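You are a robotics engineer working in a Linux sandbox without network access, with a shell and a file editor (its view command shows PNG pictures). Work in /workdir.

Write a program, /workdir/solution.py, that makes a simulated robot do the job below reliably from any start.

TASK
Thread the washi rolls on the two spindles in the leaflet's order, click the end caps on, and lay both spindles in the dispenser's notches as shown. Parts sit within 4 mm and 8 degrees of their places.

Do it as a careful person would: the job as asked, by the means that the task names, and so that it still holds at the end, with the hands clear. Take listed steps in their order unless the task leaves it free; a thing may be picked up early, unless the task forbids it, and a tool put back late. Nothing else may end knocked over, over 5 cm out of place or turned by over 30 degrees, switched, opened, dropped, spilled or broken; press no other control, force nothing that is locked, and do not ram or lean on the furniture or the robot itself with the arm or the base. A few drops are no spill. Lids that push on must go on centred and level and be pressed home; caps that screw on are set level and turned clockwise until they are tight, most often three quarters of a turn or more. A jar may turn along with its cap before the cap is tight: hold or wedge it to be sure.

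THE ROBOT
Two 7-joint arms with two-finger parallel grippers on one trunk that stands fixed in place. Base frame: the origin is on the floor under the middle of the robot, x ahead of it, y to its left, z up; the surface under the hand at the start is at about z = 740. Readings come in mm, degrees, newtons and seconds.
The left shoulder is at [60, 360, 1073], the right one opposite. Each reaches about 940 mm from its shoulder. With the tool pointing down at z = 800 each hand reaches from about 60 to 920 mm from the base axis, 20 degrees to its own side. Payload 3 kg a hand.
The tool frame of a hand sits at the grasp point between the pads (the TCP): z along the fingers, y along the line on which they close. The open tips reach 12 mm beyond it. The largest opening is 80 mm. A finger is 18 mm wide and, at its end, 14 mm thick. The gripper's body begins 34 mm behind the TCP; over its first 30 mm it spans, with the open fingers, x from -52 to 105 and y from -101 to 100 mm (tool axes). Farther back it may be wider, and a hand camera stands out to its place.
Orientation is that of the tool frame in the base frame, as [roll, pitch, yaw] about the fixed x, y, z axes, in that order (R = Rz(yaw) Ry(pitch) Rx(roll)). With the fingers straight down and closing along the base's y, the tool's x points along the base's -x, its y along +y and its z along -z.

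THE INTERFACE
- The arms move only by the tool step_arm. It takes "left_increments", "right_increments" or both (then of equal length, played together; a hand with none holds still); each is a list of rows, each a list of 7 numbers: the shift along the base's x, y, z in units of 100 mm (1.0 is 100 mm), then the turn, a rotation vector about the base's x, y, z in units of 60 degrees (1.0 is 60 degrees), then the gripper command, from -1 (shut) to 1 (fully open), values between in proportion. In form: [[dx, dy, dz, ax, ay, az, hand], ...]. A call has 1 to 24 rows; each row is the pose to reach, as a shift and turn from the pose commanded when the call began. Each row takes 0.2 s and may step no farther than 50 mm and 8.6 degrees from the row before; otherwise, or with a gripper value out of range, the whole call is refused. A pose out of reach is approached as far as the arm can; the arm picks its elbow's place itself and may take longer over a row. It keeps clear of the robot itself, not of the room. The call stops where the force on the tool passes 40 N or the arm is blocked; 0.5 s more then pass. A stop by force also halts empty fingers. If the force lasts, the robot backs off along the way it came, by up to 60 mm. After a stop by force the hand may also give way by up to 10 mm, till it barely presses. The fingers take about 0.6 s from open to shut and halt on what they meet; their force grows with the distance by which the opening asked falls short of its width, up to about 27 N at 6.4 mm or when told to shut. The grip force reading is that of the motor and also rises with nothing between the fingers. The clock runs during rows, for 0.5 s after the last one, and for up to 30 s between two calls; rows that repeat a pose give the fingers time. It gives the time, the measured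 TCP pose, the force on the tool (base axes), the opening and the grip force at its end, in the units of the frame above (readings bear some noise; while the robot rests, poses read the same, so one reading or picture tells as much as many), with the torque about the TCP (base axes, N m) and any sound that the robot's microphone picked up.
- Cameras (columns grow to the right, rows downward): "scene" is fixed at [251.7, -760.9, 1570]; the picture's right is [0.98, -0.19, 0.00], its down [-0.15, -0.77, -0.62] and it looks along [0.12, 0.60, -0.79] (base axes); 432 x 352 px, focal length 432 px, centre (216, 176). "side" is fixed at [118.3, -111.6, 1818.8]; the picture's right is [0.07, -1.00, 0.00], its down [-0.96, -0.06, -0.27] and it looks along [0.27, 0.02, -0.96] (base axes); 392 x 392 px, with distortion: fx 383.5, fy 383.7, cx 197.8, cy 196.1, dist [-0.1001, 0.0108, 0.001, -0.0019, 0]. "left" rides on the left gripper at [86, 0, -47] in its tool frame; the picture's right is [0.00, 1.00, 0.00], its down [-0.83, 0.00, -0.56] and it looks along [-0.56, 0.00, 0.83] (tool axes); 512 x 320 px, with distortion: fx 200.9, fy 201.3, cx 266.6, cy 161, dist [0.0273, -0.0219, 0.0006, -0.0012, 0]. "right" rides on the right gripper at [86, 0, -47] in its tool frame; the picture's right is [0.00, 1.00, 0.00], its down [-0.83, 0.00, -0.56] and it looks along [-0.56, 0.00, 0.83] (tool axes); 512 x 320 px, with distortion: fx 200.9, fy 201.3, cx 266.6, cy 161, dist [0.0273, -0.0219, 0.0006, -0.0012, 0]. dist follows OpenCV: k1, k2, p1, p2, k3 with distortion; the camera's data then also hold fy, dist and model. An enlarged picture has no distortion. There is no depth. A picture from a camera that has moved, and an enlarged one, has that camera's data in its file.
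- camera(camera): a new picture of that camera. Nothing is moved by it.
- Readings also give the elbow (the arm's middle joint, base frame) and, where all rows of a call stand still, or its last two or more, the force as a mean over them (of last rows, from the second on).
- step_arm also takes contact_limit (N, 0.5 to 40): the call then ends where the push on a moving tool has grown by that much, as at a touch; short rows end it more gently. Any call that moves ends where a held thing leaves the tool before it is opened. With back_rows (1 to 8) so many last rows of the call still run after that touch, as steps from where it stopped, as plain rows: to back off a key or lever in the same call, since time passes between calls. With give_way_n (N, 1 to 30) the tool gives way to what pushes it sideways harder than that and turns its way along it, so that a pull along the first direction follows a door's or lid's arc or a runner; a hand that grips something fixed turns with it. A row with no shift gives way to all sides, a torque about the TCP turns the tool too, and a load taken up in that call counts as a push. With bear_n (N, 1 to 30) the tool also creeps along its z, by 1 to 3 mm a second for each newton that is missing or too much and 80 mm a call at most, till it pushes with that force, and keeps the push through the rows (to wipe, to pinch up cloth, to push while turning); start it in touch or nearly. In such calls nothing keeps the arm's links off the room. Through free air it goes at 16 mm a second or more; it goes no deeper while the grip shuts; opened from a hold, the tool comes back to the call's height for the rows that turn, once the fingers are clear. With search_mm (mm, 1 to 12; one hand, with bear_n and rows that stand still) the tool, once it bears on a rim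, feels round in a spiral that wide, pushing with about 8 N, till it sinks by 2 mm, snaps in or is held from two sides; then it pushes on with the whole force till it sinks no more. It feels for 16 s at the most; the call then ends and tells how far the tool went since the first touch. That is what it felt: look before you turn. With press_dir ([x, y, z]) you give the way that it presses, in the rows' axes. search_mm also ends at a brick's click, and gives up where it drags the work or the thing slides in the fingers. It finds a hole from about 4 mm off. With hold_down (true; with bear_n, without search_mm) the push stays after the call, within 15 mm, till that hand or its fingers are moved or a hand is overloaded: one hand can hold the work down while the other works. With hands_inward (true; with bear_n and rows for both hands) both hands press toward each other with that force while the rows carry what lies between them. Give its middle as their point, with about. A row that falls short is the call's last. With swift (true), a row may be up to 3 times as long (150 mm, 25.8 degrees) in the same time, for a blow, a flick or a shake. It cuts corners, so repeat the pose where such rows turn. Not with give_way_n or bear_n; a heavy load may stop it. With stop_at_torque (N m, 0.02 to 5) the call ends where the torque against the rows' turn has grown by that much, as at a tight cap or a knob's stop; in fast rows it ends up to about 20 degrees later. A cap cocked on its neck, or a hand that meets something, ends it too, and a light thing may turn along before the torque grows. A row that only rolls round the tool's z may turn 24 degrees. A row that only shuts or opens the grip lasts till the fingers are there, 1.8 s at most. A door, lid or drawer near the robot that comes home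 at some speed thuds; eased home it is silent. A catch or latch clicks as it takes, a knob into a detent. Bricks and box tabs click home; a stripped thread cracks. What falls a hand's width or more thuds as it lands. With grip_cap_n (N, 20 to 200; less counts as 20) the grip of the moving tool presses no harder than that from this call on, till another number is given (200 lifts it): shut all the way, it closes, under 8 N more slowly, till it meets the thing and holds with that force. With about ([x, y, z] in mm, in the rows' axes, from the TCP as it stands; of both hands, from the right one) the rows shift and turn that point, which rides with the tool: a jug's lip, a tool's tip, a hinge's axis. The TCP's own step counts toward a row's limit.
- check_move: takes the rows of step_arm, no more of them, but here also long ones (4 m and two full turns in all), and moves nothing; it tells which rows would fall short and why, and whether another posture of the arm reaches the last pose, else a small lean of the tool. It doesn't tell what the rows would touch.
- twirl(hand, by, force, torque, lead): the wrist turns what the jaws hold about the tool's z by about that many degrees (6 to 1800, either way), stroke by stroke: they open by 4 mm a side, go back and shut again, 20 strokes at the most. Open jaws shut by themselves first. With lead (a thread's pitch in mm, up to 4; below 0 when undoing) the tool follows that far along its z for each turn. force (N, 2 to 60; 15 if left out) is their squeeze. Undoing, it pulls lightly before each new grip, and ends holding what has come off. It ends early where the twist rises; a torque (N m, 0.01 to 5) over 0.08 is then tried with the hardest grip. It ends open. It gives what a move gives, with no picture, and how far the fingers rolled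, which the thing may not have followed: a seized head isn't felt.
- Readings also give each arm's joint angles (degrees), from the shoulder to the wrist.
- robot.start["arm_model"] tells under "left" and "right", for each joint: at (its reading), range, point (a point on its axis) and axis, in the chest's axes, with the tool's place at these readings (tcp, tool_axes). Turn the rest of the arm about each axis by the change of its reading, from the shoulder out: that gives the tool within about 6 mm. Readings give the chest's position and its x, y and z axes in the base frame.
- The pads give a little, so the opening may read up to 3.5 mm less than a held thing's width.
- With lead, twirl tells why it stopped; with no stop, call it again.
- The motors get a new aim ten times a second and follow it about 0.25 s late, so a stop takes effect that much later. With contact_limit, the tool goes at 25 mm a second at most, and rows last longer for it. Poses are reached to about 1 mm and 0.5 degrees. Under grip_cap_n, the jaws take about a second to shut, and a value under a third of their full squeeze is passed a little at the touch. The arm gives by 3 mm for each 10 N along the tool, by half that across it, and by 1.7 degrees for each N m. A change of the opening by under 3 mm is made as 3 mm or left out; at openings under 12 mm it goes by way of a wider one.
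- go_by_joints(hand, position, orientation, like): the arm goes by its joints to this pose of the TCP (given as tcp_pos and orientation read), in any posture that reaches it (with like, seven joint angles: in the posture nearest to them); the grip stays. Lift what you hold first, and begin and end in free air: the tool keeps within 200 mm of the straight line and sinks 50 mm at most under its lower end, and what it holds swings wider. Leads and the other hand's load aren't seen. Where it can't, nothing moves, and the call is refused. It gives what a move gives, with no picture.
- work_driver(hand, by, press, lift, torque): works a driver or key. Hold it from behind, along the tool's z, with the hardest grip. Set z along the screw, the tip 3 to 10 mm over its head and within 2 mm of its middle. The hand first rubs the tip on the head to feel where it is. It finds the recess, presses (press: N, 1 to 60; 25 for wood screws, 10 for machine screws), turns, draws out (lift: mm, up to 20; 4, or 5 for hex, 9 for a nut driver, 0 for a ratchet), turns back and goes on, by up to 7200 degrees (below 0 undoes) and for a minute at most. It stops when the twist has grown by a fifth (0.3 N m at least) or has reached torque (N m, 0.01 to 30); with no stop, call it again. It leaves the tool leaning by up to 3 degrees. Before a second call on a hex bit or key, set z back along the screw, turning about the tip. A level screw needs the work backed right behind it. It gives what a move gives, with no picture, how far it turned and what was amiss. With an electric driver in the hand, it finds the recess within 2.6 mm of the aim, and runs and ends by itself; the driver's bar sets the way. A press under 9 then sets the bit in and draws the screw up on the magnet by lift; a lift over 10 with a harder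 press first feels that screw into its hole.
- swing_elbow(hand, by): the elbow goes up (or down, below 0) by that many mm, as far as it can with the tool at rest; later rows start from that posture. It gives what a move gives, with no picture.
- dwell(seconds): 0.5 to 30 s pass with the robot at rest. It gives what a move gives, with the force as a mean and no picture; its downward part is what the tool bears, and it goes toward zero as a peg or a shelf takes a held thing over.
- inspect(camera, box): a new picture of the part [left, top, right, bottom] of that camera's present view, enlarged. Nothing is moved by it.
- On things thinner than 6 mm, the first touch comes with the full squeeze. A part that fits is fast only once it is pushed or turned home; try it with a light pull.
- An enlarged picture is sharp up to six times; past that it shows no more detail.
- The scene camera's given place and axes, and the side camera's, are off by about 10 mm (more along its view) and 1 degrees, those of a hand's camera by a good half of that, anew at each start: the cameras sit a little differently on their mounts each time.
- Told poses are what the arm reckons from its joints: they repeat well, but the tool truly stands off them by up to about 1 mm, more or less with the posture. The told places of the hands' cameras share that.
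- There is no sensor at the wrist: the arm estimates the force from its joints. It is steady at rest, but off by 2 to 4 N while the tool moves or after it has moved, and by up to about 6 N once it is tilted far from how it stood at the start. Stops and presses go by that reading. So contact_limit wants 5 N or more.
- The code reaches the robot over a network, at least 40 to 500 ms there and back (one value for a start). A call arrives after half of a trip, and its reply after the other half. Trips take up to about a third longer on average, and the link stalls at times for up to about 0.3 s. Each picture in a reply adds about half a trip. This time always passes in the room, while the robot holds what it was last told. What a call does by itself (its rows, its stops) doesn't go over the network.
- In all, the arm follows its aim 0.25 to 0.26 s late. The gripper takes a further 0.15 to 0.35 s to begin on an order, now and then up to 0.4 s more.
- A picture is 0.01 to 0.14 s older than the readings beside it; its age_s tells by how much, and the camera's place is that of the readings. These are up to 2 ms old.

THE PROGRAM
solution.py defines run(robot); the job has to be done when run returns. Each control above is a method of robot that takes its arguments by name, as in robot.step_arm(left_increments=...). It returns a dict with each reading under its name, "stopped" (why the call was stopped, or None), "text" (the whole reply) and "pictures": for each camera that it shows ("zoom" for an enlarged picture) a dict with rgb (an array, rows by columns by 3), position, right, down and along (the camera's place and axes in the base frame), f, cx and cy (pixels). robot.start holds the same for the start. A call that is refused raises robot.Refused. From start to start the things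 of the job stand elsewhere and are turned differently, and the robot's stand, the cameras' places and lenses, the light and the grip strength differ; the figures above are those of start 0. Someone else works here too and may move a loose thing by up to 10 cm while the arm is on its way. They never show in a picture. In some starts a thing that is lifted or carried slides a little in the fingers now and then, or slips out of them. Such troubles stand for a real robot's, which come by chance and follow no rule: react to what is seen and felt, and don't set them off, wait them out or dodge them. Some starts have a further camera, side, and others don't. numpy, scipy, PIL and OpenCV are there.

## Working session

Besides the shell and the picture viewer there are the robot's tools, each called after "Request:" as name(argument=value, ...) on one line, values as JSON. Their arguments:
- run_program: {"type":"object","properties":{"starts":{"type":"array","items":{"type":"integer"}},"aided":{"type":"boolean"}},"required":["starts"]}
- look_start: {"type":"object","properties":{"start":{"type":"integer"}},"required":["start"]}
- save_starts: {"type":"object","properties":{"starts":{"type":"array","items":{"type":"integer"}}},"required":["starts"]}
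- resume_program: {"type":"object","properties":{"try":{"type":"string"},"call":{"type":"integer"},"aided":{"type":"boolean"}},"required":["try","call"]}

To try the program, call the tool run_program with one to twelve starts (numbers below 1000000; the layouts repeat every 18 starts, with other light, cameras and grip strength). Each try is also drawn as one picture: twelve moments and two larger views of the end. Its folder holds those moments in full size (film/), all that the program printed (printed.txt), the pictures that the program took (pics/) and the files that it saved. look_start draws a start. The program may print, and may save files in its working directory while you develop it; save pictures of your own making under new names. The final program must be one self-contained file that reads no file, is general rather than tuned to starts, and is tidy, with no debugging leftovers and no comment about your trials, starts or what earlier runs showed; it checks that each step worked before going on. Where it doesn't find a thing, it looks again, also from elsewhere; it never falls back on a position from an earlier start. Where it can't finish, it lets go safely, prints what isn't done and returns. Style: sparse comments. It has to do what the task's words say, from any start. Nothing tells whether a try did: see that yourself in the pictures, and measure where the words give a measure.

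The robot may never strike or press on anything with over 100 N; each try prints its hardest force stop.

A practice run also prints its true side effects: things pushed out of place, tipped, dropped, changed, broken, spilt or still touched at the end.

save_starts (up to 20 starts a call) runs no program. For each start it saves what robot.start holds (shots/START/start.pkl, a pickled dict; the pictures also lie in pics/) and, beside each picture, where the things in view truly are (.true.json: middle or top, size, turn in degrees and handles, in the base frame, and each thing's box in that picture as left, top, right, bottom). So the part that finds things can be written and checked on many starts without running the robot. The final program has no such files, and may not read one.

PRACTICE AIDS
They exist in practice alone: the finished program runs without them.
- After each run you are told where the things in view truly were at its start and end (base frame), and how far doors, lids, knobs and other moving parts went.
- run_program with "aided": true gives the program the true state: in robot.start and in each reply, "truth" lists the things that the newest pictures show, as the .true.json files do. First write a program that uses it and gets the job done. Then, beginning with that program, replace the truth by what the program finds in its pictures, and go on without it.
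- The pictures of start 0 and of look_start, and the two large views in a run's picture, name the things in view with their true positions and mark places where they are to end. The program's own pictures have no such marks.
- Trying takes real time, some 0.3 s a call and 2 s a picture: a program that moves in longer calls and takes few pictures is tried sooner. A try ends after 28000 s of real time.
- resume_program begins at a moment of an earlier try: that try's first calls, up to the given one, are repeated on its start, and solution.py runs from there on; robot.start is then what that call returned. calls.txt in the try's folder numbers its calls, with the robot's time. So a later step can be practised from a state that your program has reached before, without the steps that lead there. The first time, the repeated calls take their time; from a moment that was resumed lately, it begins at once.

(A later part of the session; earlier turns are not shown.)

```bash
cd /workdir; ls; ls dev; wc -l dev/p*.py; cat build.sh; cat dev/p1_geom.py dev/p2_shapes.py dev/p3_view.py
```

```text
__pycache__
build.sh
dev
lf.py
mont.py
pics
runs
shots
solution.py
start0
v
dbg.py
env.py
grid.py
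m4.npy
meas1.py
meas2.py
meas3.py
meas4.py
meas5.py
mounts.pkl
p1_geom.py
p2_shapes.py
p3_view.py
p4_parts.py
p5_arm.py
p6_find.py
p7_room.py
p8_job.py
t1.py
t2.py
t_cal.py
t_col.py
t_disc.py
t_elb.py
t_fall0.py
t_ly.py
t_ly2.py
t_mask.py
t_mat.py
t_mat2.py
t_plan.py
t_sc.py
t_seat.py
t_settle.py
t_sp.py
tools.py
top.py
torture.py
x0.py
   95 dev/p1_geom.py
  105 dev/p2_shapes.py
  167 dev/p3_view.py
   72 dev/p4_parts.py
  234 dev/p5_arm.py
  205 dev/p6_find.py
  215 dev/p7_room.py
  465 dev/p8_job.py
 1558 total
#!/bin/bash
# usage: build.sh [extra files...]
cd /workdir/dev
cat p[0-9]_*.py "$@" > ../solution.py
python3 -m py_compile ../solution.py
"""Threads the washi rolls on their spindles, caps them and lays them in the dispenser."""
import collections
import contextlib
import functools
import itertools

import cv2
import numpy as np
from scipy.optimize import least_squares
from scipy.spatial.transform import Rotation

UP = np.array([0.0, 0.0, 1.0])
PIXEL = 0.5
norm = np.linalg.norm


# ---------------------------------------------------------------- geometry

def unit(v):
    return np.asarray(v, float) / norm(v)


def turn(axis, degrees):
    return Rotation.from_rotvec(np.radians(degrees) * np.asarray(axis, float)).as_matrix()


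def rot_z(degrees):
    return turn(UP, degrees)


def azimuth(v):
    return np.degrees(np.arctan2(v[1], v[0]))


def heading(degrees):
    return rot_z(degrees)[:, 0]


def wrap(degrees):
    return (degrees + 180) % 360 - 180


def angle(a, b):
    return np.degrees(np.arctan2(norm(np.cross(a, b)), np.dot(a, b)))


def circle(radius, height, count):
    a = np.linspace(0, 2 * np.pi, count, endpoint=False)
    return np.c_[radius * np.cos(a), radius * np.sin(a), np.full(count, height)]


def swing(a, b):
    """The shortest turn that takes direction a to direction b."""
    axis = np.cross(a, b)
    if norm(axis) < 1e-9:
        axis = np.cross(a, [0.6, 0.8, 0.01])
    return turn(unit(axis), angle(a, b))


class Pose:
    def __init__(self, p=(0, 0, 0), R=None):
        self.p = np.array(p, float)
        self.R = np.eye(3) if R is None else np.array(R, float)

    def __mul__(self, other):
        return Pose(self.p + self.R @ other.p, self.R @ other.R)

    def __call__(self, points):
        return np.asarray(points, float) @ self.R.T + self.p

    def inv(self):
        return Pose(-self.R.T @ self.p, self.R.T)

    def moved(self, shift):
        return Pose(self.p + shift, self.R)

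    def nudged(self, step):
        return Pose(self.p + step[:3], Rotation.from_rotvec(step[3:], degrees=True).as_matrix() @ self.R)

    def offset(self, other):
        """The shift and turn (degrees) that nudge this pose to the other."""
        return np.r_[other.p - self.p, Rotation.from_matrix(other.R @ self.R.T).as_rotvec(degrees=True)]

    @property
    def axis(self):
        return self.R[:, 2]

    @property
    def upright(self):
        return abs(self.axis[2]) > 0.7


def along(p, axis):
    return Pose(p, swing(UP, unit(axis)))


# ---------------------------------------------------------------- shapes

MARCH = np.concatenate([[0.8, 1.6, 2.6, 4], np.arange(6, 220, 3.0)])


class Shape:
    def outline(self, eye):
        """Points, tangents and kinds of the edges that are seen from eye, in the shape's frame."""
        points, tangents, kinds = self.edges(eye)
        seen = ~self.hides(points, eye)
        return points[seen], tangents[seen], kinds[seen]

    def hides(self, points, eye):
        rays = eye - points
        rays /= norm(rays, axis=1, keepdims=True)
        first = (((self.middle - points) * rays).sum(1) - self.size).clip(0)
        hit = (norm(np.cross(self.middle - points, rays), axis=1) < self.size) & (first < norm(eye - points, axis=1))
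        if hit.any():
            steps = first[hit, None] + MARCH[MARCH < 2 * self.size]
            hit[hit] = self.inside(points[hit, None] + steps[..., None] * rays[hit, None]).any(1)
        return hit


class Round(Shape):
    """A turned part: tubes (inner radius, outer radius, from, to) and rims (radius, height, kind)."""

    def __init__(self, tubes, rims):
        self.tubes, self.rims = tubes, rims
        self.radius = max(t[1] for t in tubes)
        self.length = max(t[3] for t in tubes)
        self.middle = UP * self.length / 2
        self.size = np.hypot(self.radius, self.length / 2)
        self.pieces = np.array([np.vstack([circle(r, h, 12) for h in ends]) for _, r, *ends in tubes])
        self.skin = np.vstack(self.pieces)

    def inside(self, points):
        r, h = np.hypot(points[..., 0], points[..., 1]), points[..., 2]
        hit = np.zeros(r.shape, bool)
        for r0, r1, h0, h1 in self.tubes:
            hit |= (r > r0 + 0.15 * np.sign(r0) - 0.01) & (r < r1 - 0.15) & (h > h0 + 0.05) & (h < h1 - 0.05)
        return hit

    def edges(self, eye):
        points, tangents, kinds = [], [], []
        for r, h, kind in self.rims:
            points.append(circle(r, h, int(12 + 1.6 * r)))
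            tangents.append(np.cross(UP, points[-1]) / r)
            kinds.append(np.full(len(points[-1]), kind))
        for _, r, h0, h1 in self.tubes:
            if np.hypot(*eye[:2]) > r + 1 and h1 - h0 > 9:
                h = np.arange(h0 + 2, h1 - 1.5, 2.5)
                for side in (-1, 1):
                    a = np.arctan2(eye[1], eye[0]) + side * np.arccos(r / np.hypot(*eye[:2]))
                    points.append(np.c_[r * np.cos(a) + 0 * h, r * np.sin(a) + 0 * h, h])
                    tangents.append(np.tile(UP, (len(h), 1)))
                    kinds.append(np.zeros(len(h), int))
        return np.vstack(points), np.vstack(tangents), np.concatenate(kinds)

    def slabs(self, pose):
        lean, rise, way = norm(pose.axis[:2]), abs(pose.axis[2]), heading(azimuth(pose.axis))
        return [[*pose(UP * (h0 + h1) / 2), *way[:2], lean * (h1 - h0) / 2, r * (1 - rise), r * rise, rise * (h1 - h0) / 2 + r * lean]
                for _, r, h0, h1 in self.tubes]


class Blocks(Shape):
    """A part made of boxes (low corner, high corner), with straight edges (from, to)."""

    def __init__(self, boxes, lines=(), spacing=4.0):
        self.boxes = np.array(boxes, float)
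        low, high = self.boxes[:, 0].min(0), self.boxes[:, 1].max(0)
        self.middle, self.size = (low + high) / 2, norm(high - low) / 2
        self.pieces = np.array([list(itertools.product(*box.T)) for box in self.boxes])
        self.skin = np.array(list(itertools.product(*zip(low, high))))
        self.points, self.tangents = np.zeros((0, 3)), np.zeros((0, 3))
        for a, b in np.array(lines, float):
            n = max(1, round(norm(b - a) / spacing))
            self.points = np.vstack([self.points, a + np.outer((np.arange(n) + 0.5) / n, b - a)])
            self.tangents = np.vstack([self.tangents, np.tile(unit(b - a), (n, 1))])

    def inside(self, points):
        hit = np.zeros(points.shape[:-1], bool)
        for low, high in self.boxes:
            hit |= ((points > low + 0.1) & (points < high - 0.1)).all(-1)
        return hit

    def edges(self, eye):
        return self.points, self.tangents, np.zeros(len(self.points), int)

    def slabs(self, pose):
        return [[*pose((low + high) / 2), *unit(pose.R[:2, 0]), *(high - low)[:2] / 2, 0, (high - low)[2] / 2]
                for low, high in self.boxes]


def gap(points, slabs):
    """The least distance from points to upright rounded slabs, each of which reaches down to the table."""
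    if not len(slabs):
        return np.inf
    x, y, z, cos, sin, half_u, half_v, radius, half_z = np.array(slabs).T
    points = points[points[:, 2] < max((z + half_z).max(), points[:, 2].min()) + 20]
    dx, dy = points[:, :1] - x, points[:, 1:2] - y
    u, v = abs(dx * cos + dy * sin) - half_u, abs(dy * cos - dx * sin) - half_v
    side = np.hypot(u.clip(0), v.clip(0)) - radius
    return float(np.hypot(side.clip(0), (points[:, 2:] - z - half_z).clip(0)).min())


# ---------------------------------------------------------------- pictures

class View:
    """A picture with its camera; mount corrects the told place of the camera."""

    def __init__(self, picture, mount=None, blockers=()):
        self.rgb = np.asarray(picture["rgb"], np.float32)
        self.smooth = cv2.GaussianBlur(self.rgb, (0, 0), 0.7)
        axes = np.array([picture["right"], picture["down"], picture["along"]], float).T
        self.told = Pose(picture["position"], Rotation.from_matrix(axes).as_matrix())
        self.mount = mount or [Pose()]
        self.f = np.array([picture["f"], picture.get("fy", picture["f"])], float)
        self.centre = np.array([picture["cx"], picture["cy"]], float) - PIXEL
        self.dist = np.array(picture.get("dist", np.zeros(5)), float)
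        self.blockers = list(blockers)
        self.height, self.width = self.rgb.shape[:2]

    @property
    def camera(self):
        return self.told * self.mount[0]

    def free(self):
        """1 where the picture isn't covered by the hand."""
        mask = np.ones((self.height, self.width), np.float32)
        for corners in self.blockers:
            cv2.fillConvexPoly(mask, cv2.convexHull(self.project(corners).round().astype(np.int32)), 0)
        mask[[0, -1]] = mask[:, [0, -1]] = 0
        return mask

    def project(self, points):
        q = self.camera.inv()(points)
        xy = np.clip(q[..., :2] / np.maximum(q[..., 2:], 1.0), -1.9, 1.9)
        if self.dist.any():
            k1, k2, p1, p2, _ = self.dist
            x, y = xy[..., 0], xy[..., 1]
            r2 = np.minimum(x * x + y * y, 2.9)
            k = 1 + k1 * r2 + k2 * r2 * r2
            xy = np.stack([x * k + 2 * p1 * x * y + p2 * (r2 + 2 * x * x),
                           y * k + 2 * p2 * x * y + p1 * (r2 + 2 * y * y)], -1)
        return xy * self.f + self.centre

    def scale(self, point):
        """Pixels per millimetre at a point."""
        return self.f[0] / max(1.0, self.camera.inv()(point)[2])

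    def holds(self, uv, margin=1.0):
        return ((uv > margin) & (uv < np.array([self.width, self.height]) - 1 - margin)).all(-1)

    def sample(self, uv, image=None):
        image = self.smooth if image is None else image
        grid = np.asarray(uv, np.float32).reshape(-1, uv.shape[-2], 2)
        out = cv2.remap(image, grid, None, cv2.INTER_LINEAR, borderMode=cv2.BORDER_REPLICATE)
        return out.reshape(uv.shape[:-1] + image.shape[2:])

    def hidden(self, points, others=()):
        if not len(points):
            return np.zeros(0, bool)
        eye, hit = self.camera.p, self.sample(self.project(points), self.free) < 0.99
        for shape, pose in others:
            back = pose.inv()
            hit |= shape.hides(back(points), back(eye))
        return hit


def find_edges(view, shape, pose, reach, others=()):
    """For each visible edge point of the shape, the picture's edge within reach (mm) across it."""
    points, tangents, kinds = shape.outline(pose.inv()(view.camera.p))
    world = pose(points)
    uv = view.project(world)
    run = view.project(pose(points + 0.1 * tangents)) - uv
    keep = view.holds(uv, 3) & (norm(run, axis=1) > 0.02 * view.scale(pose.p))
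    keep[keep] = ~view.hidden(world[keep], others)
    points, kinds, uv, run = points[keep], kinds[keep], uv[keep], run[keep]
    if len(points) < 8:
        return None
    run /= norm(run, axis=1, keepdims=True)
    normal = np.c_[run[:, 1], -run[:, 0]]
    outward = view.project(pose(points * [1.01, 1.01, 1])) - uv
    normal *= np.where((outward * normal).sum(1) < 0, -1, 1)[:, None]
    span = max(2.5, reach * view.scale(pose(shape.middle)))
    step = max(0.7, span / 14)
    offsets = np.arange(-int(span / step) - 2, int(span / step) + 3) * step
    line = uv[:, None] + offsets[:, None] * normal[:, None]
    image = view.smooth if step < 1.6 else cv2.GaussianBlur(view.rgb, (0, 0), step * 0.55)
    profile = sum(view.sample(line + s * run[:, None], image) for s in (-1.5, 0, 1.5)) / 3
    change = profile[:, 2:] - profile[:, :-2]
    strength = norm(change, axis=2)
    white = profile.min(2)
    signed = np.maximum(0, kinds[:, None] * (white[:, 2:] - white[:, :-2])) * 1.7
    strength = np.where(kinds[:, None] == 0, strength, signed)
    offsets = offsets[2:-2]
    left, mid, right = strength[:, :-2], strength[:, 1:-1], strength[:, 2:]
    merit = ((mid >= left) & (mid > right)) * mid / (mid + 40) * np.exp(-0.5 * (offsets / (0.7 * span)) ** 2)
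    rows, best = np.arange(len(points)), merit.argmax(1)
    a, b, c = left[rows, best], mid[rows, best], right[rows, best]
    found = offsets[best] + step * np.clip(0.5 * (a - c) / np.minimum(a - 2 * b + c, -1e-3), -1, 1)
    weight = np.clip((b - 5) / 15, 0, 1) * (merit.max(1) > 0)
    return dict(points=points, normal=normal, target=uv + found[:, None] * normal, weight=weight,
                offset=found, kinds=kinds, span=span)


def misfit(view, pose, edges):
    return ((view.project(pose(edges["points"])) - edges["target"]) * edges["normal"]).sum(1)


def fit(views, shape, pose, sigma, reaches=(6, 3, 1.5, 0.8), others=()):
    """Moves a shape onto the pictures' edges. sigma: how far it may go (x, y, z in mm, turns in degrees).

    Gives the pose and the share of its edges that the pictures bear out."""
    shift = Pose(shape.middle)
    start, state, prior = pose * shift, np.zeros(6), 1 / np.asarray(sigma, float)

    def at(x):
        return start.nudged(x) * shift.inv()

    for reach in reaches:
        found = [(v, e) for v in views if (e := find_edges(v, shape, at(state), reach, others))]
        if not found:
            return pose, 0.0
        weight = np.concatenate([e["weight"] for _, e in found])
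        span = np.concatenate([np.full(len(e["weight"]), e["span"]) for _, e in found])

        def errors(x):
            return np.concatenate([misfit(v, at(x), e) for v, e in found])

        error = errors(state)
        slope = np.stack([(errors(state + d) - error) / 0.01 for d in np.eye(6) * 0.01], 1)
        step = np.zeros(6)
        for width in (0.6, 0.35, 0.2, 0.15):
            soft = np.maximum(0.6, width * span)
            w = weight / (1 + ((error + slope @ step) / soft) ** 2) ** 2 / (3 * soft) ** 2
            step = np.linalg.solve(slope.T @ (w[:, None] * slope) + np.diag(prior ** 2),
                                   -slope.T @ (w * error) - prior ** 2 * state)
        state = state + step
    return at(state), support(views, shape, at(state), others)


def support(views, shape, pose, others=()):
    votes = []
    for view in views:
        edges = find_edges(view, shape, pose, 1.0, others)
        if edges:
            slack = max(0.9, 0.3 * view.scale(pose(shape.middle)))
            votes.append(edges["weight"] * np.exp(-0.5 * (edges["offset"] / slack) ** 2))
    return float(np.concatenate(votes).sum() / (sum(map(len, votes)) + 5)) if votes else 0.0


def best_fit(views, shape, poses, reaches, others=(), sigma=None, enough=1.0):
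    """The best of the fits from several poses. Unless sigma is given, what stands level is kept nearly so."""
    best = (None, 0.0)
    for pose in poses:
        free = sigma or ((6, 6, 1, 1.2, 1.2, 5) if angle(pose.axis, UP) < 4 else (6, 6, 3, 7, 7, 7))
        best = max(best, fit(views, shape, pose, free, reaches, others), key=lambda t: t[1])
        if best[1] > enough:
            break
    return best


def absent(view, shape, pose, others):
    """Whether the picture clearly shows that the thing isn't there."""
    points = pose(shape.outline(pose.inv()(view.camera.p))[0])
    if view.scale(pose.p) < 0.6 or np.mean(view.holds(view.project(points), 8) & ~view.hidden(points, others)) < 0.8:
        return False
    return fit([view], shape, pose, (2, 2, 1, 2, 2, 2), (3, 1.5), others)[1] < 0.3
```

```bash
cd /workdir; cat dev/p4_parts.py dev/p5_arm.py
```

```text
# ---------------------------------------------------------------- the kit

ORDER = (("red", "orange", "yellow", "green", "teal"), ("blue", "purple", "pink", "brown", "black"))
TAPES = dict(red=(.78, .24, .24), orange=(.96, .6, .25), yellow=(.97, .86, .28), green=(.38, .68, .34), teal=(.16, .6, .65),
             blue=(.24, .44, .86), purple=(.55, .38, .8), pink=(.97, .69, .85), brown=(.51, .35, .24), black=(.2, .2, .23))
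ROLL = Round([(15, 22, 0, 15)], [(14.95, 15, 1), (16.5, 15, -1), (22, 15, 0), (22, 0, 0), (14.95, 0, 1), (16.5, 0, -1)])
CAP = Round([(5.3, 20, 0, 10)], [(5.3, 10, 0), (20, 10, 0), (20, 0, 0), (5.3, 0, 0)])
SOCKET = Round([(5.5, 19, 0, 11.7)], [(5.5, 11.7, 0), (18.95, 11.7, 0), (18.95, 0, 0)])
SPINDLE = Round([(0, 5, 0, 12), (0, 20, 12, 17), (0, 14, 17, 91), (0, 11, 91, 94), (0, 5, 94, 115.8), (0, 3.8, 115.8, 117)],
                [(20, 12, 0), (20, 17, 0), (14, 17, 0), (14, 91, 0), (11, 94, 0), (5, 94, 0), (5, 115.8, 0), (3.8, 117, 0)])
FLANGE_TOP, SHOULDER, BALANCE = 17.0, 94.0, 58.0
NOTCHES = ((0, -37.0, 45.5), (0, 43.0, 69.8))


def dispenser_shape():
    x, y, wall, floor, rail, step = 57.7, 75.0, 10.0, 13.6, 32.3, 3.0
    boxes, side = [((-x, -y, 0), (x, y, floor)), ((-x, -y, 0), (x, 7.3 - y, rail))], [(-y, 1.5)]
    for (_, c, h), y0, y1 in zip(NOTCHES, (-y, step), (step, y)):
        top = h + 11.9
        side += [(y0, top), (c - 9.6, top), (c - 5.6, top - 6), (c - 5.6, h - 5), (c + 5.6, h - 5),
                 (c + 5.6, top - 6), (c + 9.6, top), (y1, top)]
        for a, b, z in ((y0, y1, h - 5), (y0, c - 5.6, top - 6), (c + 5.6, y1, top - 6), (y0, c - 9.6, top), (c + 9.6, y1, top)):
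            boxes += [((-x, a, 0), (wall - x, b, z)), ((x - wall, a, 0), (x, b, z))]
    side.append((y, 1.5))
    lines = [((-x, *p), (x, *p)) for p in (side[0], side[-1])]
    lines += [((wall - x, *p), (x - wall, *p)) for p in ((y, floor), (-y, rail), (7.3 - y, rail))]
    for s in (-1, 1):
        outer, inner = s * x, s * (x - wall)
        lines += [((e, *p), (e, *q)) for e in (outer, inner) for p, q in zip(side, side[1:])]
        lines += [((outer, *p), (inner, *p)) for p in side[1:-1]]
        lines += [((outer, *side[0]), (outer, *side[-1])), ((inner, 7.3 - y, floor), (inner, y, floor))]
    return Blocks(boxes, lines)


DISPENSER = dispenser_shape()


def gripper_boxes(width):
    w = width / 2
    boxes = [((-20, -102, -112), (20, 102, -35)), ((-53, -16, -86), (-29, 16, -44)), ((72, -15, -84), (112, 15, -46)),
             ((20, -7, -100), (75, 7, -66)), ((-45, -45, -260), (45, 45, -108))]
    for s in (-1, 1):
        for x, y0, y1, z0, z1 in ((9.5, 0, 15.5, -6.5, 12), (10.5, 8, 21, -15, -6.5), (11.5, 10, 27, -35, -15)):
            boxes.append(((-x, min(s * (w + y0), s * (w + y1)), z0), (x, max(s * (w + y0), s * (w + y1)), z1)))
    return boxes


def finger_corners(width):
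    """Corners of convex pieces that cover the fingers in the hand's pictures."""
    pieces = (((11, 0, 17, 13.5), (11, 0, 17, -8)), ((11, 7, 18, -6), (13, 16, 34, -33)))
    return [[(a * x, s * (width / 2 + y), z) for x, *ys, z in piece for y in ys for a in (-1, 1)] for piece in pieces for s in (-1, 1)]


@functools.cache
def gripper_skin(width):
    """Points all over the hand and the wrist, in the tool frame."""
    skin = []
    for low, high in np.array(gripper_boxes(width) + [((-95, -95, -280), (95, 95, -170))]):
        counts = np.ceil((high - low) / (6 - high[2] / 14)).astype(int) + 1
        grid = np.stack(np.meshgrid(*map(np.linspace, low, high, counts)), -1).reshape(-1, 3)
        skin.append(grid[((grid == low) | (grid == high)).any(1)])
    return np.vstack(skin)


@functools.cache
def loaded(count):
    """A spindle with so many rolls on it; the sixth piece is the cap."""
    tubes, rims = SPINDLE.tubes + [(14, 22, FLANGE_TOP, FLANGE_TOP + ROLL.length * min(count, 5))], SPINDLE.rims
    if count > 5:
        tubes, rims = tubes + [(5, 20, SHOULDER, SHOULDER + 10)], rims + [(20, SHOULDER, 0), (20, SHOULDER + 10, 0)]
    return Round(tubes, rims) if count else SPINDLE

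# ---------------------------------------------------------------- arms

class Trouble(Exception):
    """A step didn't go as meant."""


def tool_down(side, pitch=0.0):
    """Fingers down, the camera toward the azimuth side; pitch raises the camera."""
    return rot_z(side) @ turn([0, 1, 0], -pitch) @ np.diag([1.0, -1.0, -1.0])


class Kinematics:
    """Tells the elbow-up posture of an arm for a tool pose."""

    def __init__(self, model, chest):
        self.at, self.range = np.array(model["at"]), np.array(model["range"])
        self.points, self.axes = chest(model["point"]), np.array(model["axis"]) @ chest.R.T
        self.axes /= norm(self.axes, axis=1, keepdims=True)
        self.tool = chest * Pose(model["tcp"], Rotation.from_matrix(np.array(model["tool_axes"]).T).as_matrix())
        self.shoulder = self.points[0]
        self.signs = np.sign(self.axes[[0, 6], 2])

    def forward(self, joints):
        turns = Rotation.from_rotvec(self.axes * (joints - self.at)[:, None], degrees=True).as_matrix()
        R, p, points, axes = np.eye(3), np.zeros(3), [], []
        for point, axis, T in zip(self.points, self.axes, turns):
            points.append(R @ point + p)
            axes.append(R @ axis)
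            p, R = points[-1] - R @ T @ point, R @ T
        return Pose(p, R) * self.tool, np.array(points), np.array(axes)

    def posture(self, pose, easy=True):
        """Joint angles, or None where the pose is out of (easy) reach."""
        out = azimuth(pose.p - 210 * pose.axis - self.shoulder)
        joints = np.array([self.signs[0] * out, 5, 0, 120, 0, 55, self.signs[1] * (azimuth(-pose.R[:, 0]) - out)])
        free = [0, 1, 3, 4, 5, 6]
        for _ in range(25):
            tool, points, axes = self.forward(joints)
            error = np.r_[pose.p - tool.p, 300 * Rotation.from_matrix(pose.R @ tool.R.T).as_rotvec()]
            if norm(error) < 1:
                joints[6] = self.range[6].mean() + wrap(joints[6] - self.range[6].mean())
                margin = np.array([10, 10, 0, 5, 30, 10, 14])
                inside = (joints > self.range[:, 0] + margin) & (joints < self.range[:, 1] - margin)
                return joints if not easy or (inside.all() and joints[3] > 42 and joints[5] > 9) else None
            J = np.c_[np.cross(axes, tool.p - points), 300 * axes][free].T
            step = np.degrees(np.linalg.solve(J.T @ J + 150 * np.eye(6), J.T @ error))
            joints[free] += step * min(1, 25 / abs(step).max())
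        return None

    def strain(self, pose, room):
        """0 in a comfortable posture, more toward the joints' limits; inf out of reach, or near the wall or the other hand."""
        if norm((pose.p - 210 * pose.axis - room.berth(-np.sign(self.shoulder[1])).p)[:2]) < 280:
            return np.inf
        joints = self.posture(pose)
        if joints is None or room.to_wall(self.forward(joints)[1][3:4]) < 110 + max(0, -joints[1]):
            return np.inf
        beyond = [(70 - joints[3]) / 5, (joints[3] - 152) / 2, (abs(joints[4]) - 50) / 8, (22 - joints[5]) / 3, (abs(joints[6]) - 120) / 8]
        return np.clip(beyond, 0, None).sum() + abs(joints[6]) / 200


class Hand:
    def __init__(self, rig, name):
        self.rig, self.name = rig, name
        start = rig.robot.start
        chest = Pose(start["chest position"], np.array(start["chest axes"]).T)
        self.arm = Kinematics(start["arm_model"][name], chest)
        self.side = np.sign(self.arm.shoulder[1])
        self.lens = View(start["pictures"][name])
        self.lens.told = self.pose.inv() * self.lens.told
        self.mount = self.lens.mount
        self.opening, self.aim, self.trust = 80.0, self.pose, 1
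        self.part, self.seat, self.span, self.parked = None, None, 0, False

    def reading(self, key):
        return np.array(self.rig.reply[f"{self.name}_{key}"], float)

    @property
    def pose(self):
        return Pose(self.reading("tcp_pos"), Rotation.from_euler("xyz", self.reading("orientation"), degrees=True).as_matrix())

    @property
    def width(self):
        return float(self.reading("grip_width"))

    @property
    def load(self):
        """Where the held part is."""
        return self.pose * self.seat

    def body(self):
        """Points over the hand and what it holds, in the tool frame."""
        skin = gripper_skin(2 * round(max(self.width, self.opening) / 2))
        return np.vstack([skin, self.seat(self.part.shape.skin)]) if self.part else skin

    def placing(self, target):
        """The tool pose nearest to the present one that has the held part at the target."""
        R = swing(self.load.axis, target.axis) @ self.pose.R
        return Pose(target.p - R @ self.seat.p, R)

    def play(self, poses, **options):
        """One call of rows. The pose last commanded is kept, and drawn toward the readings in free air."""
        rows = [[*(q.p - self.aim.p) / 100, *Rotation.from_matrix(q.R @ self.aim.R.T).as_rotvec(degrees=True) / 60,
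                 self.opening / 40 - 1] for q in poses]
        rows = [[float(v) for v in row] for row in rows]
        stopped = self.rig.call("step_arm", **{f"{self.name}_increments": rows}, **options)["stopped"]
        lag, self.parked = poses[-1].offset(self.pose), False
        if stopped or "bear_n" in options or norm(lag[:3]) > 2.5 or norm(lag[3:]) > 1.5:
            self.aim, self.trust = self.pose, 1
        elif norm(self.aim.offset(poses[-1])) > 2:
            self.trust = min(self.trust + 1, 4)
            self.aim = poses[-1].nudged(lag / self.trust)
        else:
            self.aim = poses[-1]
        if self.part and (self.width < 5 or "left the tool" in str(stopped)):
            name, self.part.last, self.part = self.part.name, self.pose.p, None
            raise Trouble(f"the {name} left the fingers")
        return stopped

    def follow(self, waypoints, pace=45.0, **options):
        """Straight from pose to pose, at most pace mm a row. Gives the reason of a stop."""
        waypoints = list(waypoints)
        while waypoints:
            last, rows = self.aim, []
            while waypoints and len(rows) < 24 and norm(self.aim.offset(last)[3:]) < 165:
                step = last.offset(waypoints[0])
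                n = max(1, int(np.ceil(max(norm(step[:3]) / pace, norm(step[3:]) / 8.3) - 1e-6)))
                last = last.nudged(step / n)
                rows.append(last)
                if n == 1:
                    waypoints.pop(0)
            stopped = self.play(rows, **options)
            if stopped or ("bear_n" not in options and norm(last.p - self.pose.p) > 12):
                return stopped or "fell short"
        return None

    def move(self, pose, pace=45.0, **options):
        return self.follow([pose], pace, **options)

    def feel(self, pose, force=9.0, pace=8.0):
        """A slow move that ends at a touch."""
        return self.move(pose, pace, contact_limit=force)

    def grip(self, opening):
        self.opening = float(np.clip(opening, 0, 80))
        return self.play([self.aim] * 2)

    def rise(self, height):
        if self.aim.p[2] < height - 1 and (stopped := self.move(Pose([*self.aim.p[:2], height], self.aim.R), 25)):
            raise Trouble(f"the {self.name} hand stopped while rising: {stopped}")

    def route(self, goal):
        """Poses round the shoulder to the goal, turning the way that the wrist allows."""
        start, joints, posture = self.aim, self.reading("joint angles"), self.arm.posture(goal, easy=False)
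        if posture is None:
            raise Trouble(f"the {self.name} hand can't reach {goal.p.round()}")
        a, b = start.p - self.arm.shoulder, goal.p - self.arm.shoulder
        sweep, radii = wrap(azimuth(b) - azimuth(a)), (norm(a[:2]), norm(b[:2]))
        leans = [start.R.T @ UP, goal.R.T @ UP]
        flats = [q.R @ swing(lean, -UP).T for q, lean in zip((start, goal), leans)]
        spin = wrap(azimuth(flats[1][:, 0]) - azimuth(flats[0][:, 0]))
        spin += 360 * round((self.arm.signs[1] * (posture[6] - joints[6]) + sweep - spin) / 360)
        length = max(norm(b - a), np.radians(abs(sweep)) * max(radii))
        n = int(np.ceil(max(1, length / 40, np.hypot(spin, angle(*leans)) / 8)))
        path = []
        for t in np.arange(n + 1) / n:
            p = self.arm.shoulder + heading(azimuth(a) + t * sweep) * (radii[0] + t * (radii[1] - radii[0]))
            p[2] = start.p[2] + t * (goal.p[2] - start.p[2])
            path.append(Pose(p, rot_z(t * spin) @ flats[0] @ swing(unit((1 - t) * leans[0] + t * leans[1]), -UP)))
        return path

    def straighten(self):
        """Takes out the sideways lean that the elbow gathers over many moves."""
        if abs(self.reading("joint angles")[2]) > 10 and (like := self.arm.posture(self.pose)) is not None:
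            position, orientation = (self.reading(key).tolist() for key in ("tcp_pos", "orientation"))
            with contextlib.suppress(self.rig.robot.Refused):
                self.rig.call("go_by_joints", hand=self.name, position=position, orientation=orientation, like=like.tolist())
            self.aim, self.trust = self.pose, 1

    def lift_elbow(self):
        joints = self.arm.posture(self.pose, easy=False)
        if joints is not None and (sag := self.arm.forward(joints)[1][3, 2] - self.reading("elbow")[2]) > 15:
            with contextlib.suppress(self.rig.robot.Refused):
                self.rig.call("swing_elbow", hand=self.name, by=float(sag + 10))
            self.aim, self.trust = self.pose, 1

    def viewpoints(self, point, distance, sides, pitches, floor, aside):
        """Poses from which the camera sees the point at that distance, so far aside in its picture, the fingers above floor."""
        eye = self.lens.camera
        for pitch in pitches:
            for side in sides:
                R = tool_down(side, pitch)
                ray = R @ eye.R @ unit([aside, -0.08, 1])
                p = point - distance * ray - R @ eye.p
                yield Pose(p + ray * min(0, (floor - p[2]) / ray[2]), R)

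    def inward(self, point):
        return azimuth(self.arm.shoulder - point)

    def blockers(self):
        return self.pose(finger_corners(self.width))

    def picture(self):
        return View(self.rig.call("camera", camera=self.name)["pictures"][self.name], self.mount, self.blockers())

    def zoom(self, points, margin):
        """An enlarged picture of these points with a margin (mm) round them, or None if they're out of view."""
        local = self.pose.inv()(np.atleast_2d(points))
        local = local[self.lens.camera.inv()(local)[:, 2] > 15]
        uv = self.lens.project(local)
        if not self.lens.holds(uv).any():
            return None
        pad = np.array([[margin * self.lens.scale(q)] for q in local])
        pad = pad * (1 + (((uv - self.lens.centre) / self.lens.f) ** 2)) ** 0.5
        size = np.array([self.lens.width, self.lens.height])
        low, high = np.clip((uv - pad).min(0), 0, size), np.clip((uv + pad).max(0), 0, size)
        half = size * min(0.49, max(1 / 12, *((high - low) / size / 2)))
        middle = np.clip((low + high) / 2, half, size - half)
        box = [int(round(v)) for v in (*(middle - half), *(middle + half))]
        return View(self.rig.call("inspect", camera=self.name, box=box)["pictures"]["zoom"], self.mount, self.blockers())


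class Rig:
    def __init__(self, robot):
        self.robot, self.reply, self.sounds = robot, robot.start, ""
        self.hands = [Hand(self, "left"), Hand(self, "right")]

    def call(self, control, **arguments):
        reply = getattr(self.robot, control)(**arguments)
        if "time_s" in reply:
            self.reply = reply
        self.sounds += str(reply.get("heard", ""))
        return reply
```

```bash
cd /workdir; cat dev/p6_find.py
```

```text
# ---------------------------------------------------------------- finding things

MAT_HALF, MAT_THICK, TABLE = np.array([155.0, 420.0]), 9.0, 740.0
MAT_CORNERS = [(x * MAT_HALF[0], y * MAT_HALF[1], 0) for x, y in ((-1, -1), (-1, 1), (1, 1), (1, -1))]
MAT = Blocks([((*-MAT_HALF, -MAT_THICK), (*MAT_HALF, 0))], list(zip(MAT_CORNERS, np.roll(MAT_CORNERS, -1, 0))), 15)


class Plan:
    """A level grid of points round a pose, on which pictures are laid out as seen from above."""

    def __init__(self, frame, half, cell):
        self.frame, self.cell = frame, cell
        x, y = (np.arange(-h, h + 1e-6, cell) for h in half)
        self.local = np.stack(np.broadcast_arrays(x[:, None], y[None], 0.0), -1)
        self.points = frame(self.local)

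    def lay(self, view, height, image=None):
        uv = view.project(self.points + height * UP)
        return view.sample(uv, image), view.sample(uv, view.free) > 0.99

    def kernel(self, radius):
        n = int(np.ceil(radius / self.cell))
        return np.meshgrid(*[np.arange(-n, n + 1) * self.cell] * 2, indexing="ij")

    def peaks(self, score, apart, least):
        size = 2 * int(apart / self.cell) + 1
        top = (score >= cv2.dilate(score, np.ones((size, size), np.uint8))) & (score > least)
        return sorted(((float(score[i, j]), self.points[i, j], (i, j)) for i, j in zip(*np.nonzero(top))), key=lambda t: -t[0])


def blur(image, kernel):
    return cv2.filter2D(image.astype(np.float32), -1, (kernel / kernel.sum()).astype(np.float32), borderType=cv2.BORDER_CONSTANT)


def warmth(rgb):
    return (rgb[..., 0] - rgb[..., 2]) / (rgb[..., 0] + rgb[..., 2] + 20)


def find_rectangle(plan, field, half, yaws, border):
    """The place and yaw where the field is highest inside a rectangle and lowest round it, and how clearly (0 to 1)."""
    x, y = plan.kernel(norm(half) + border)
    best = (-9, None)
    for yaw in yaws:
        out = (abs(np.stack([x, y], -1) @ rot_z(yaw)[:2, :2]) - half).max(-1)
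        score = blur(field, out < -border) + blur(field, (out > -border) & (out < 0)) - 2 * blur(field, (out > 0) & (out < border))
        i = np.unravel_index(score.argmax(), score.shape)
        best = max(best, (score[i] / 4, Pose(plan.points[i], plan.frame.R @ rot_z(yaw))), key=lambda t: t[0])
    return best[1], float(best[0])


def find_mat(views):
    """The blue-grey board on the wooden table."""
    plan = Plan(Pose([600, 0, TABLE + MAT_THICK]), (450, 800), 6.0)
    cool, seen = 0, 0
    for view in views:
        warm, ok = plan.lay(view, 0, warmth(view.smooth))
        if ok.sum() > 500:
            wood = np.percentile(warm[ok], 80)
            cool, seen = cool + ok * np.clip((wood - warm - 0.17) / 0.12, -1, 1), seen + ok
    return find_rectangle(plan, cool / np.maximum(seen, 1), MAT_HALF, np.arange(-15, 15.1, 1.5), 40)


def wood_hull(plan, views, height):
    """1 where every view shows wood at that height, -1 where one doesn't, 0 where too few reach."""
    hull, seen = 1, np.zeros(plan.points.shape[:2])
    on_mat = (abs(plan.local[..., :2]) < MAT_HALF).all(-1)
    for view in views:
        warm, ok = plan.lay(view, height, warmth(view.smooth))
        if (ok & on_mat).sum() > 300:
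            wood = np.clip((warm - np.percentile(warm[ok & on_mat], 30) - 0.14) / 0.08, -1, 1)
            hull, seen = np.minimum(hull, np.where(ok, wood, 1)), seen + ok
    return np.where(seen >= 2, hull, np.minimum(hull, 0))


def find_dispenser(views, mat):
    """Poses that the dispenser may have."""
    plan = Plan(mat, MAT_HALF + 60, 3.0)
    hull = wood_hull(plan, views, 6) * (abs(plan.local[..., :2]) < MAT_HALF - 6).all(-1)
    pose, _ = find_rectangle(plan, hull, DISPENSER.boxes[0, 1, :2], np.arange(0, 180, 4), 15)
    poses = [pose * Pose(R=rot_z(yaw)) for yaw in (0, 180)]
    return poses + [pose * Pose(R=rot_z(yaw)) * Pose([x, y, 0]) for yaw in (90, 270) for x in (-17, 17) for y in (-17, 17)]


def find_spindles(views, mat):
    """Poses that a bare, upright spindle may have."""
    plan, score = Plan(mat, MAT_HALF + 130, 2.0), 0
    for radius, height in ((20, 17), (14, 91), (5, 116)):
        fields, seen = zip(*(edge_field(plan, view, height) for view in views))
        score = score + circle_score(plan, sum(fields) / (sum(seen) + 0.7), radius) / 3
    wood = (wood_hull(plan, views, 30) > 0) & (wood_hull(plan, views, 70) > 0)
    return [Pose(p) for _, p, _ in plan.peaks((score * wood).astype(np.float32), 20, 0.1)[:6]]


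def edge_field(plan, view, height):
    """Twice the direction of the picture's edges at that height as a complex number, and where the picture reaches."""
    image, seen = plan.lay(view, height)
    image = np.sqrt(image + 8)
    slope = sum(k * cv2.Sobel(image, cv2.CV_32F, *d, scale=1 / 8 / plan.cell) for k, d in ((1, (0, 1)), (1j, (1, 0))))
    seen = cv2.erode(seen.astype(np.uint8), np.ones((3, 3), np.uint8))
    return seen * (slope ** 2).sum(2) / ((abs(slope) ** 2).sum(2) + 0.09), seen


def circle_score(plan, field, radius):
    x, y = plan.kernel(radius + 4)
    ring = np.exp(-0.5 * ((np.hypot(x, y) - radius) / 0.9) ** 2)
    kernel = ring * np.exp(2j * np.arctan2(y, x)) / ring.sum()
    return sum(cv2.filter2D(part(field).astype(np.float32), -1, part(kernel).astype(np.float32)) for part in (np.real, np.imag))


def find_discs(view, mat):
    """Where rolls, caps or sockets seem to lie, the clearest first."""
    plan = Plan(mat, MAT_HALF + 130, 1.5)
    ring = functools.partial(circle_score, plan, edge_field(plan, view, 13)[0])
    return [(score, p) for score, p, _ in plan.peaks(np.maximum(ring(22) + ring(15.7), ring(19.5) + ring(5.4)) / 2, 20, 0.36)]


def strangeness(view, mat, known):
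    """1 where a picture shows something that isn't known, -1 at bare table, board or dispenser, else 0."""
    def pixels(points):
        return view.project(points).round().astype(np.int32)

    labels = np.zeros((view.height, view.width), np.uint8)
    cv2.fillPoly(labels, [pixels(mat(MAT.points * 1.32 - [15, 0, MAT_THICK]))], 1)
    cv2.fillPoly(labels, [pixels(mat(MAT.points))], 2)
    near = cv2.dilate((labels == 2).astype(np.uint8), np.ones((31, 31), np.uint8)) > 0
    for shape, pose in sorted(known, key=lambda t: t[0] is not DISPENSER):
        for piece in shape.pieces:
            cv2.fillConvexPoly(labels, cv2.convexHull(pixels(pose(piece))), 3 * (shape is DISPENSER))
    labels[(cv2.morphologyEx(labels, cv2.MORPH_GRADIENT, np.ones((4, 4), np.uint8)) > 0) | (view.free < 1)] = 0
    shade, field = np.log(view.smooth + 10), np.zeros(labels.shape, np.float32)
    for label, limits in ((1, (0.16, 0.4, -0.45)), (2, (0.14, 0.4, -0.6)), (3, (0.45, 0.8, -2))):
        if (near & (labels == label)).any():
            change = shade[labels == label] - np.median(shade[near & (labels == label)], 0)
            light = change.mean(1, keepdims=True)
            odd = (np.c_[norm(change - light, axis=1), light, light] / limits).max(1)
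            field[labels == label] = np.clip(3 * (odd - 1), -1, 1)
    return field


def find_fallen(views, fields, shape, places):
    """The pose, about one of the places, in which a shape best covers what is strange in the pictures, and how well."""
    def merit(points):
        return np.mean([view.sample(view.project(points), field) for view, field in zip(views, fields)], 0)

    random = np.random.default_rng(len(views))
    body = random.uniform(-1, 1, (2000, 3)) * [shape.radius, shape.radius, shape.length / 2]
    body = body[shape.inside(body + shape.middle)][:80]
    middles = places[np.argsort(-merit(places[None])[0])[:200].repeat(10)]
    turns = Rotation.from_quat(random.normal(size=(len(middles), 4)))
    for spread in np.geomspace(10, 0.7, 12):
        middles = middles + random.normal(0, spread, middles.shape)
        turns = Rotation.from_rotvec(random.normal(0, spread / shape.size, middles.shape)) * turns
        points = body @ turns.inv().as_matrix()
        middles[:, 2] = np.maximum(middles[:, 2], TABLE + 5 - points[..., 2].min(1))
        scores = merit(middles[:, None] + points).mean(1)
        best = np.argsort(-scores)[:200].repeat(10)
        middles, turns = middles[best], turns[best]
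    axis = turns[0].apply(UP)
    return along(middles[0] - axis * shape.length / 2, axis), scores.max()


def calibrate(mount, views, roll):
    """Corrects a camera's mount so that all its views of one roll agree. Gives the roll and the misfit (mm)."""
    face, level, error = UP * ROLL.length, TABLE + MAT_THICK + ROLL.length, np.inf
    for reaches in ((12, 8, 5, 3, 1.5, 0.8), (4, 2, 1, 0.8), (1.5, 0.8)):
        sights = []
        for view in views:
            near = [roll.moved(p - roll.p) for _, p in find_discs(view, roll) if norm(p - roll.p) < 25] if reaches[0] > 5 else []
            pose, score = fit([view], ROLL, (near + [roll])[0], (10, 10, 10, 4, 4, 1), reaches)
            if score > 0.45:
                sights.append((view, view.camera.inv()(pose(face)), pose.axis))
        if len(sights) < 5:
            return roll, np.inf

        def errors(x):
            gaps = []
            for view, sight, _ in sights:
                gap = sight - (view.told * Pose().nudged(x[:6])).inv()(x[6:])
                gaps.append(gap - 0.85 * unit(sight) * (gap @ unit(sight)))
            return np.r_[np.concatenate(gaps), x[:3] / 60, x[3:6] / 6, np.tanh((x[8] - level) / 3)]

        best = least_squares(errors, np.r_[np.zeros(6), roll(face)])
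        mount[0] = Pose().nudged(best.x[:6])
        axis = unit(np.mean([s[2] for s in sights], 0))
        roll, error = along(best.x[6:] - ROLL.length * axis, axis), abs(best.fun[:-7]).max()
    return roll, error


def face_colour(view, pose, radius, height, others=()):
    """The middling colour along a circle on a part's upper face."""
    points = pose(circle(radius, height, 60))
    uv = view.project(points)
    uv = uv[view.holds(uv) & ~view.hidden(points, others)]
    return np.median(view.sample(uv, view.rgb), 0) if len(uv) > 4 else np.ones(3)


def tape_misfits(view, pose, others=()):
    """How far a roll's colour, beside its white core, is from each of the kit's."""
    def tone(share):
        shade = np.log(np.asarray(share) + 0.08)
        return shade - 0.6 * shade.mean()

    tape, core = (face_colour(view, pose, radius, ROLL.length, others) for radius in (19.3, 15.75))
    return {name: norm(tone(tape / (core + 1)) - tone(share)) for name, share in TAPES.items()}
```

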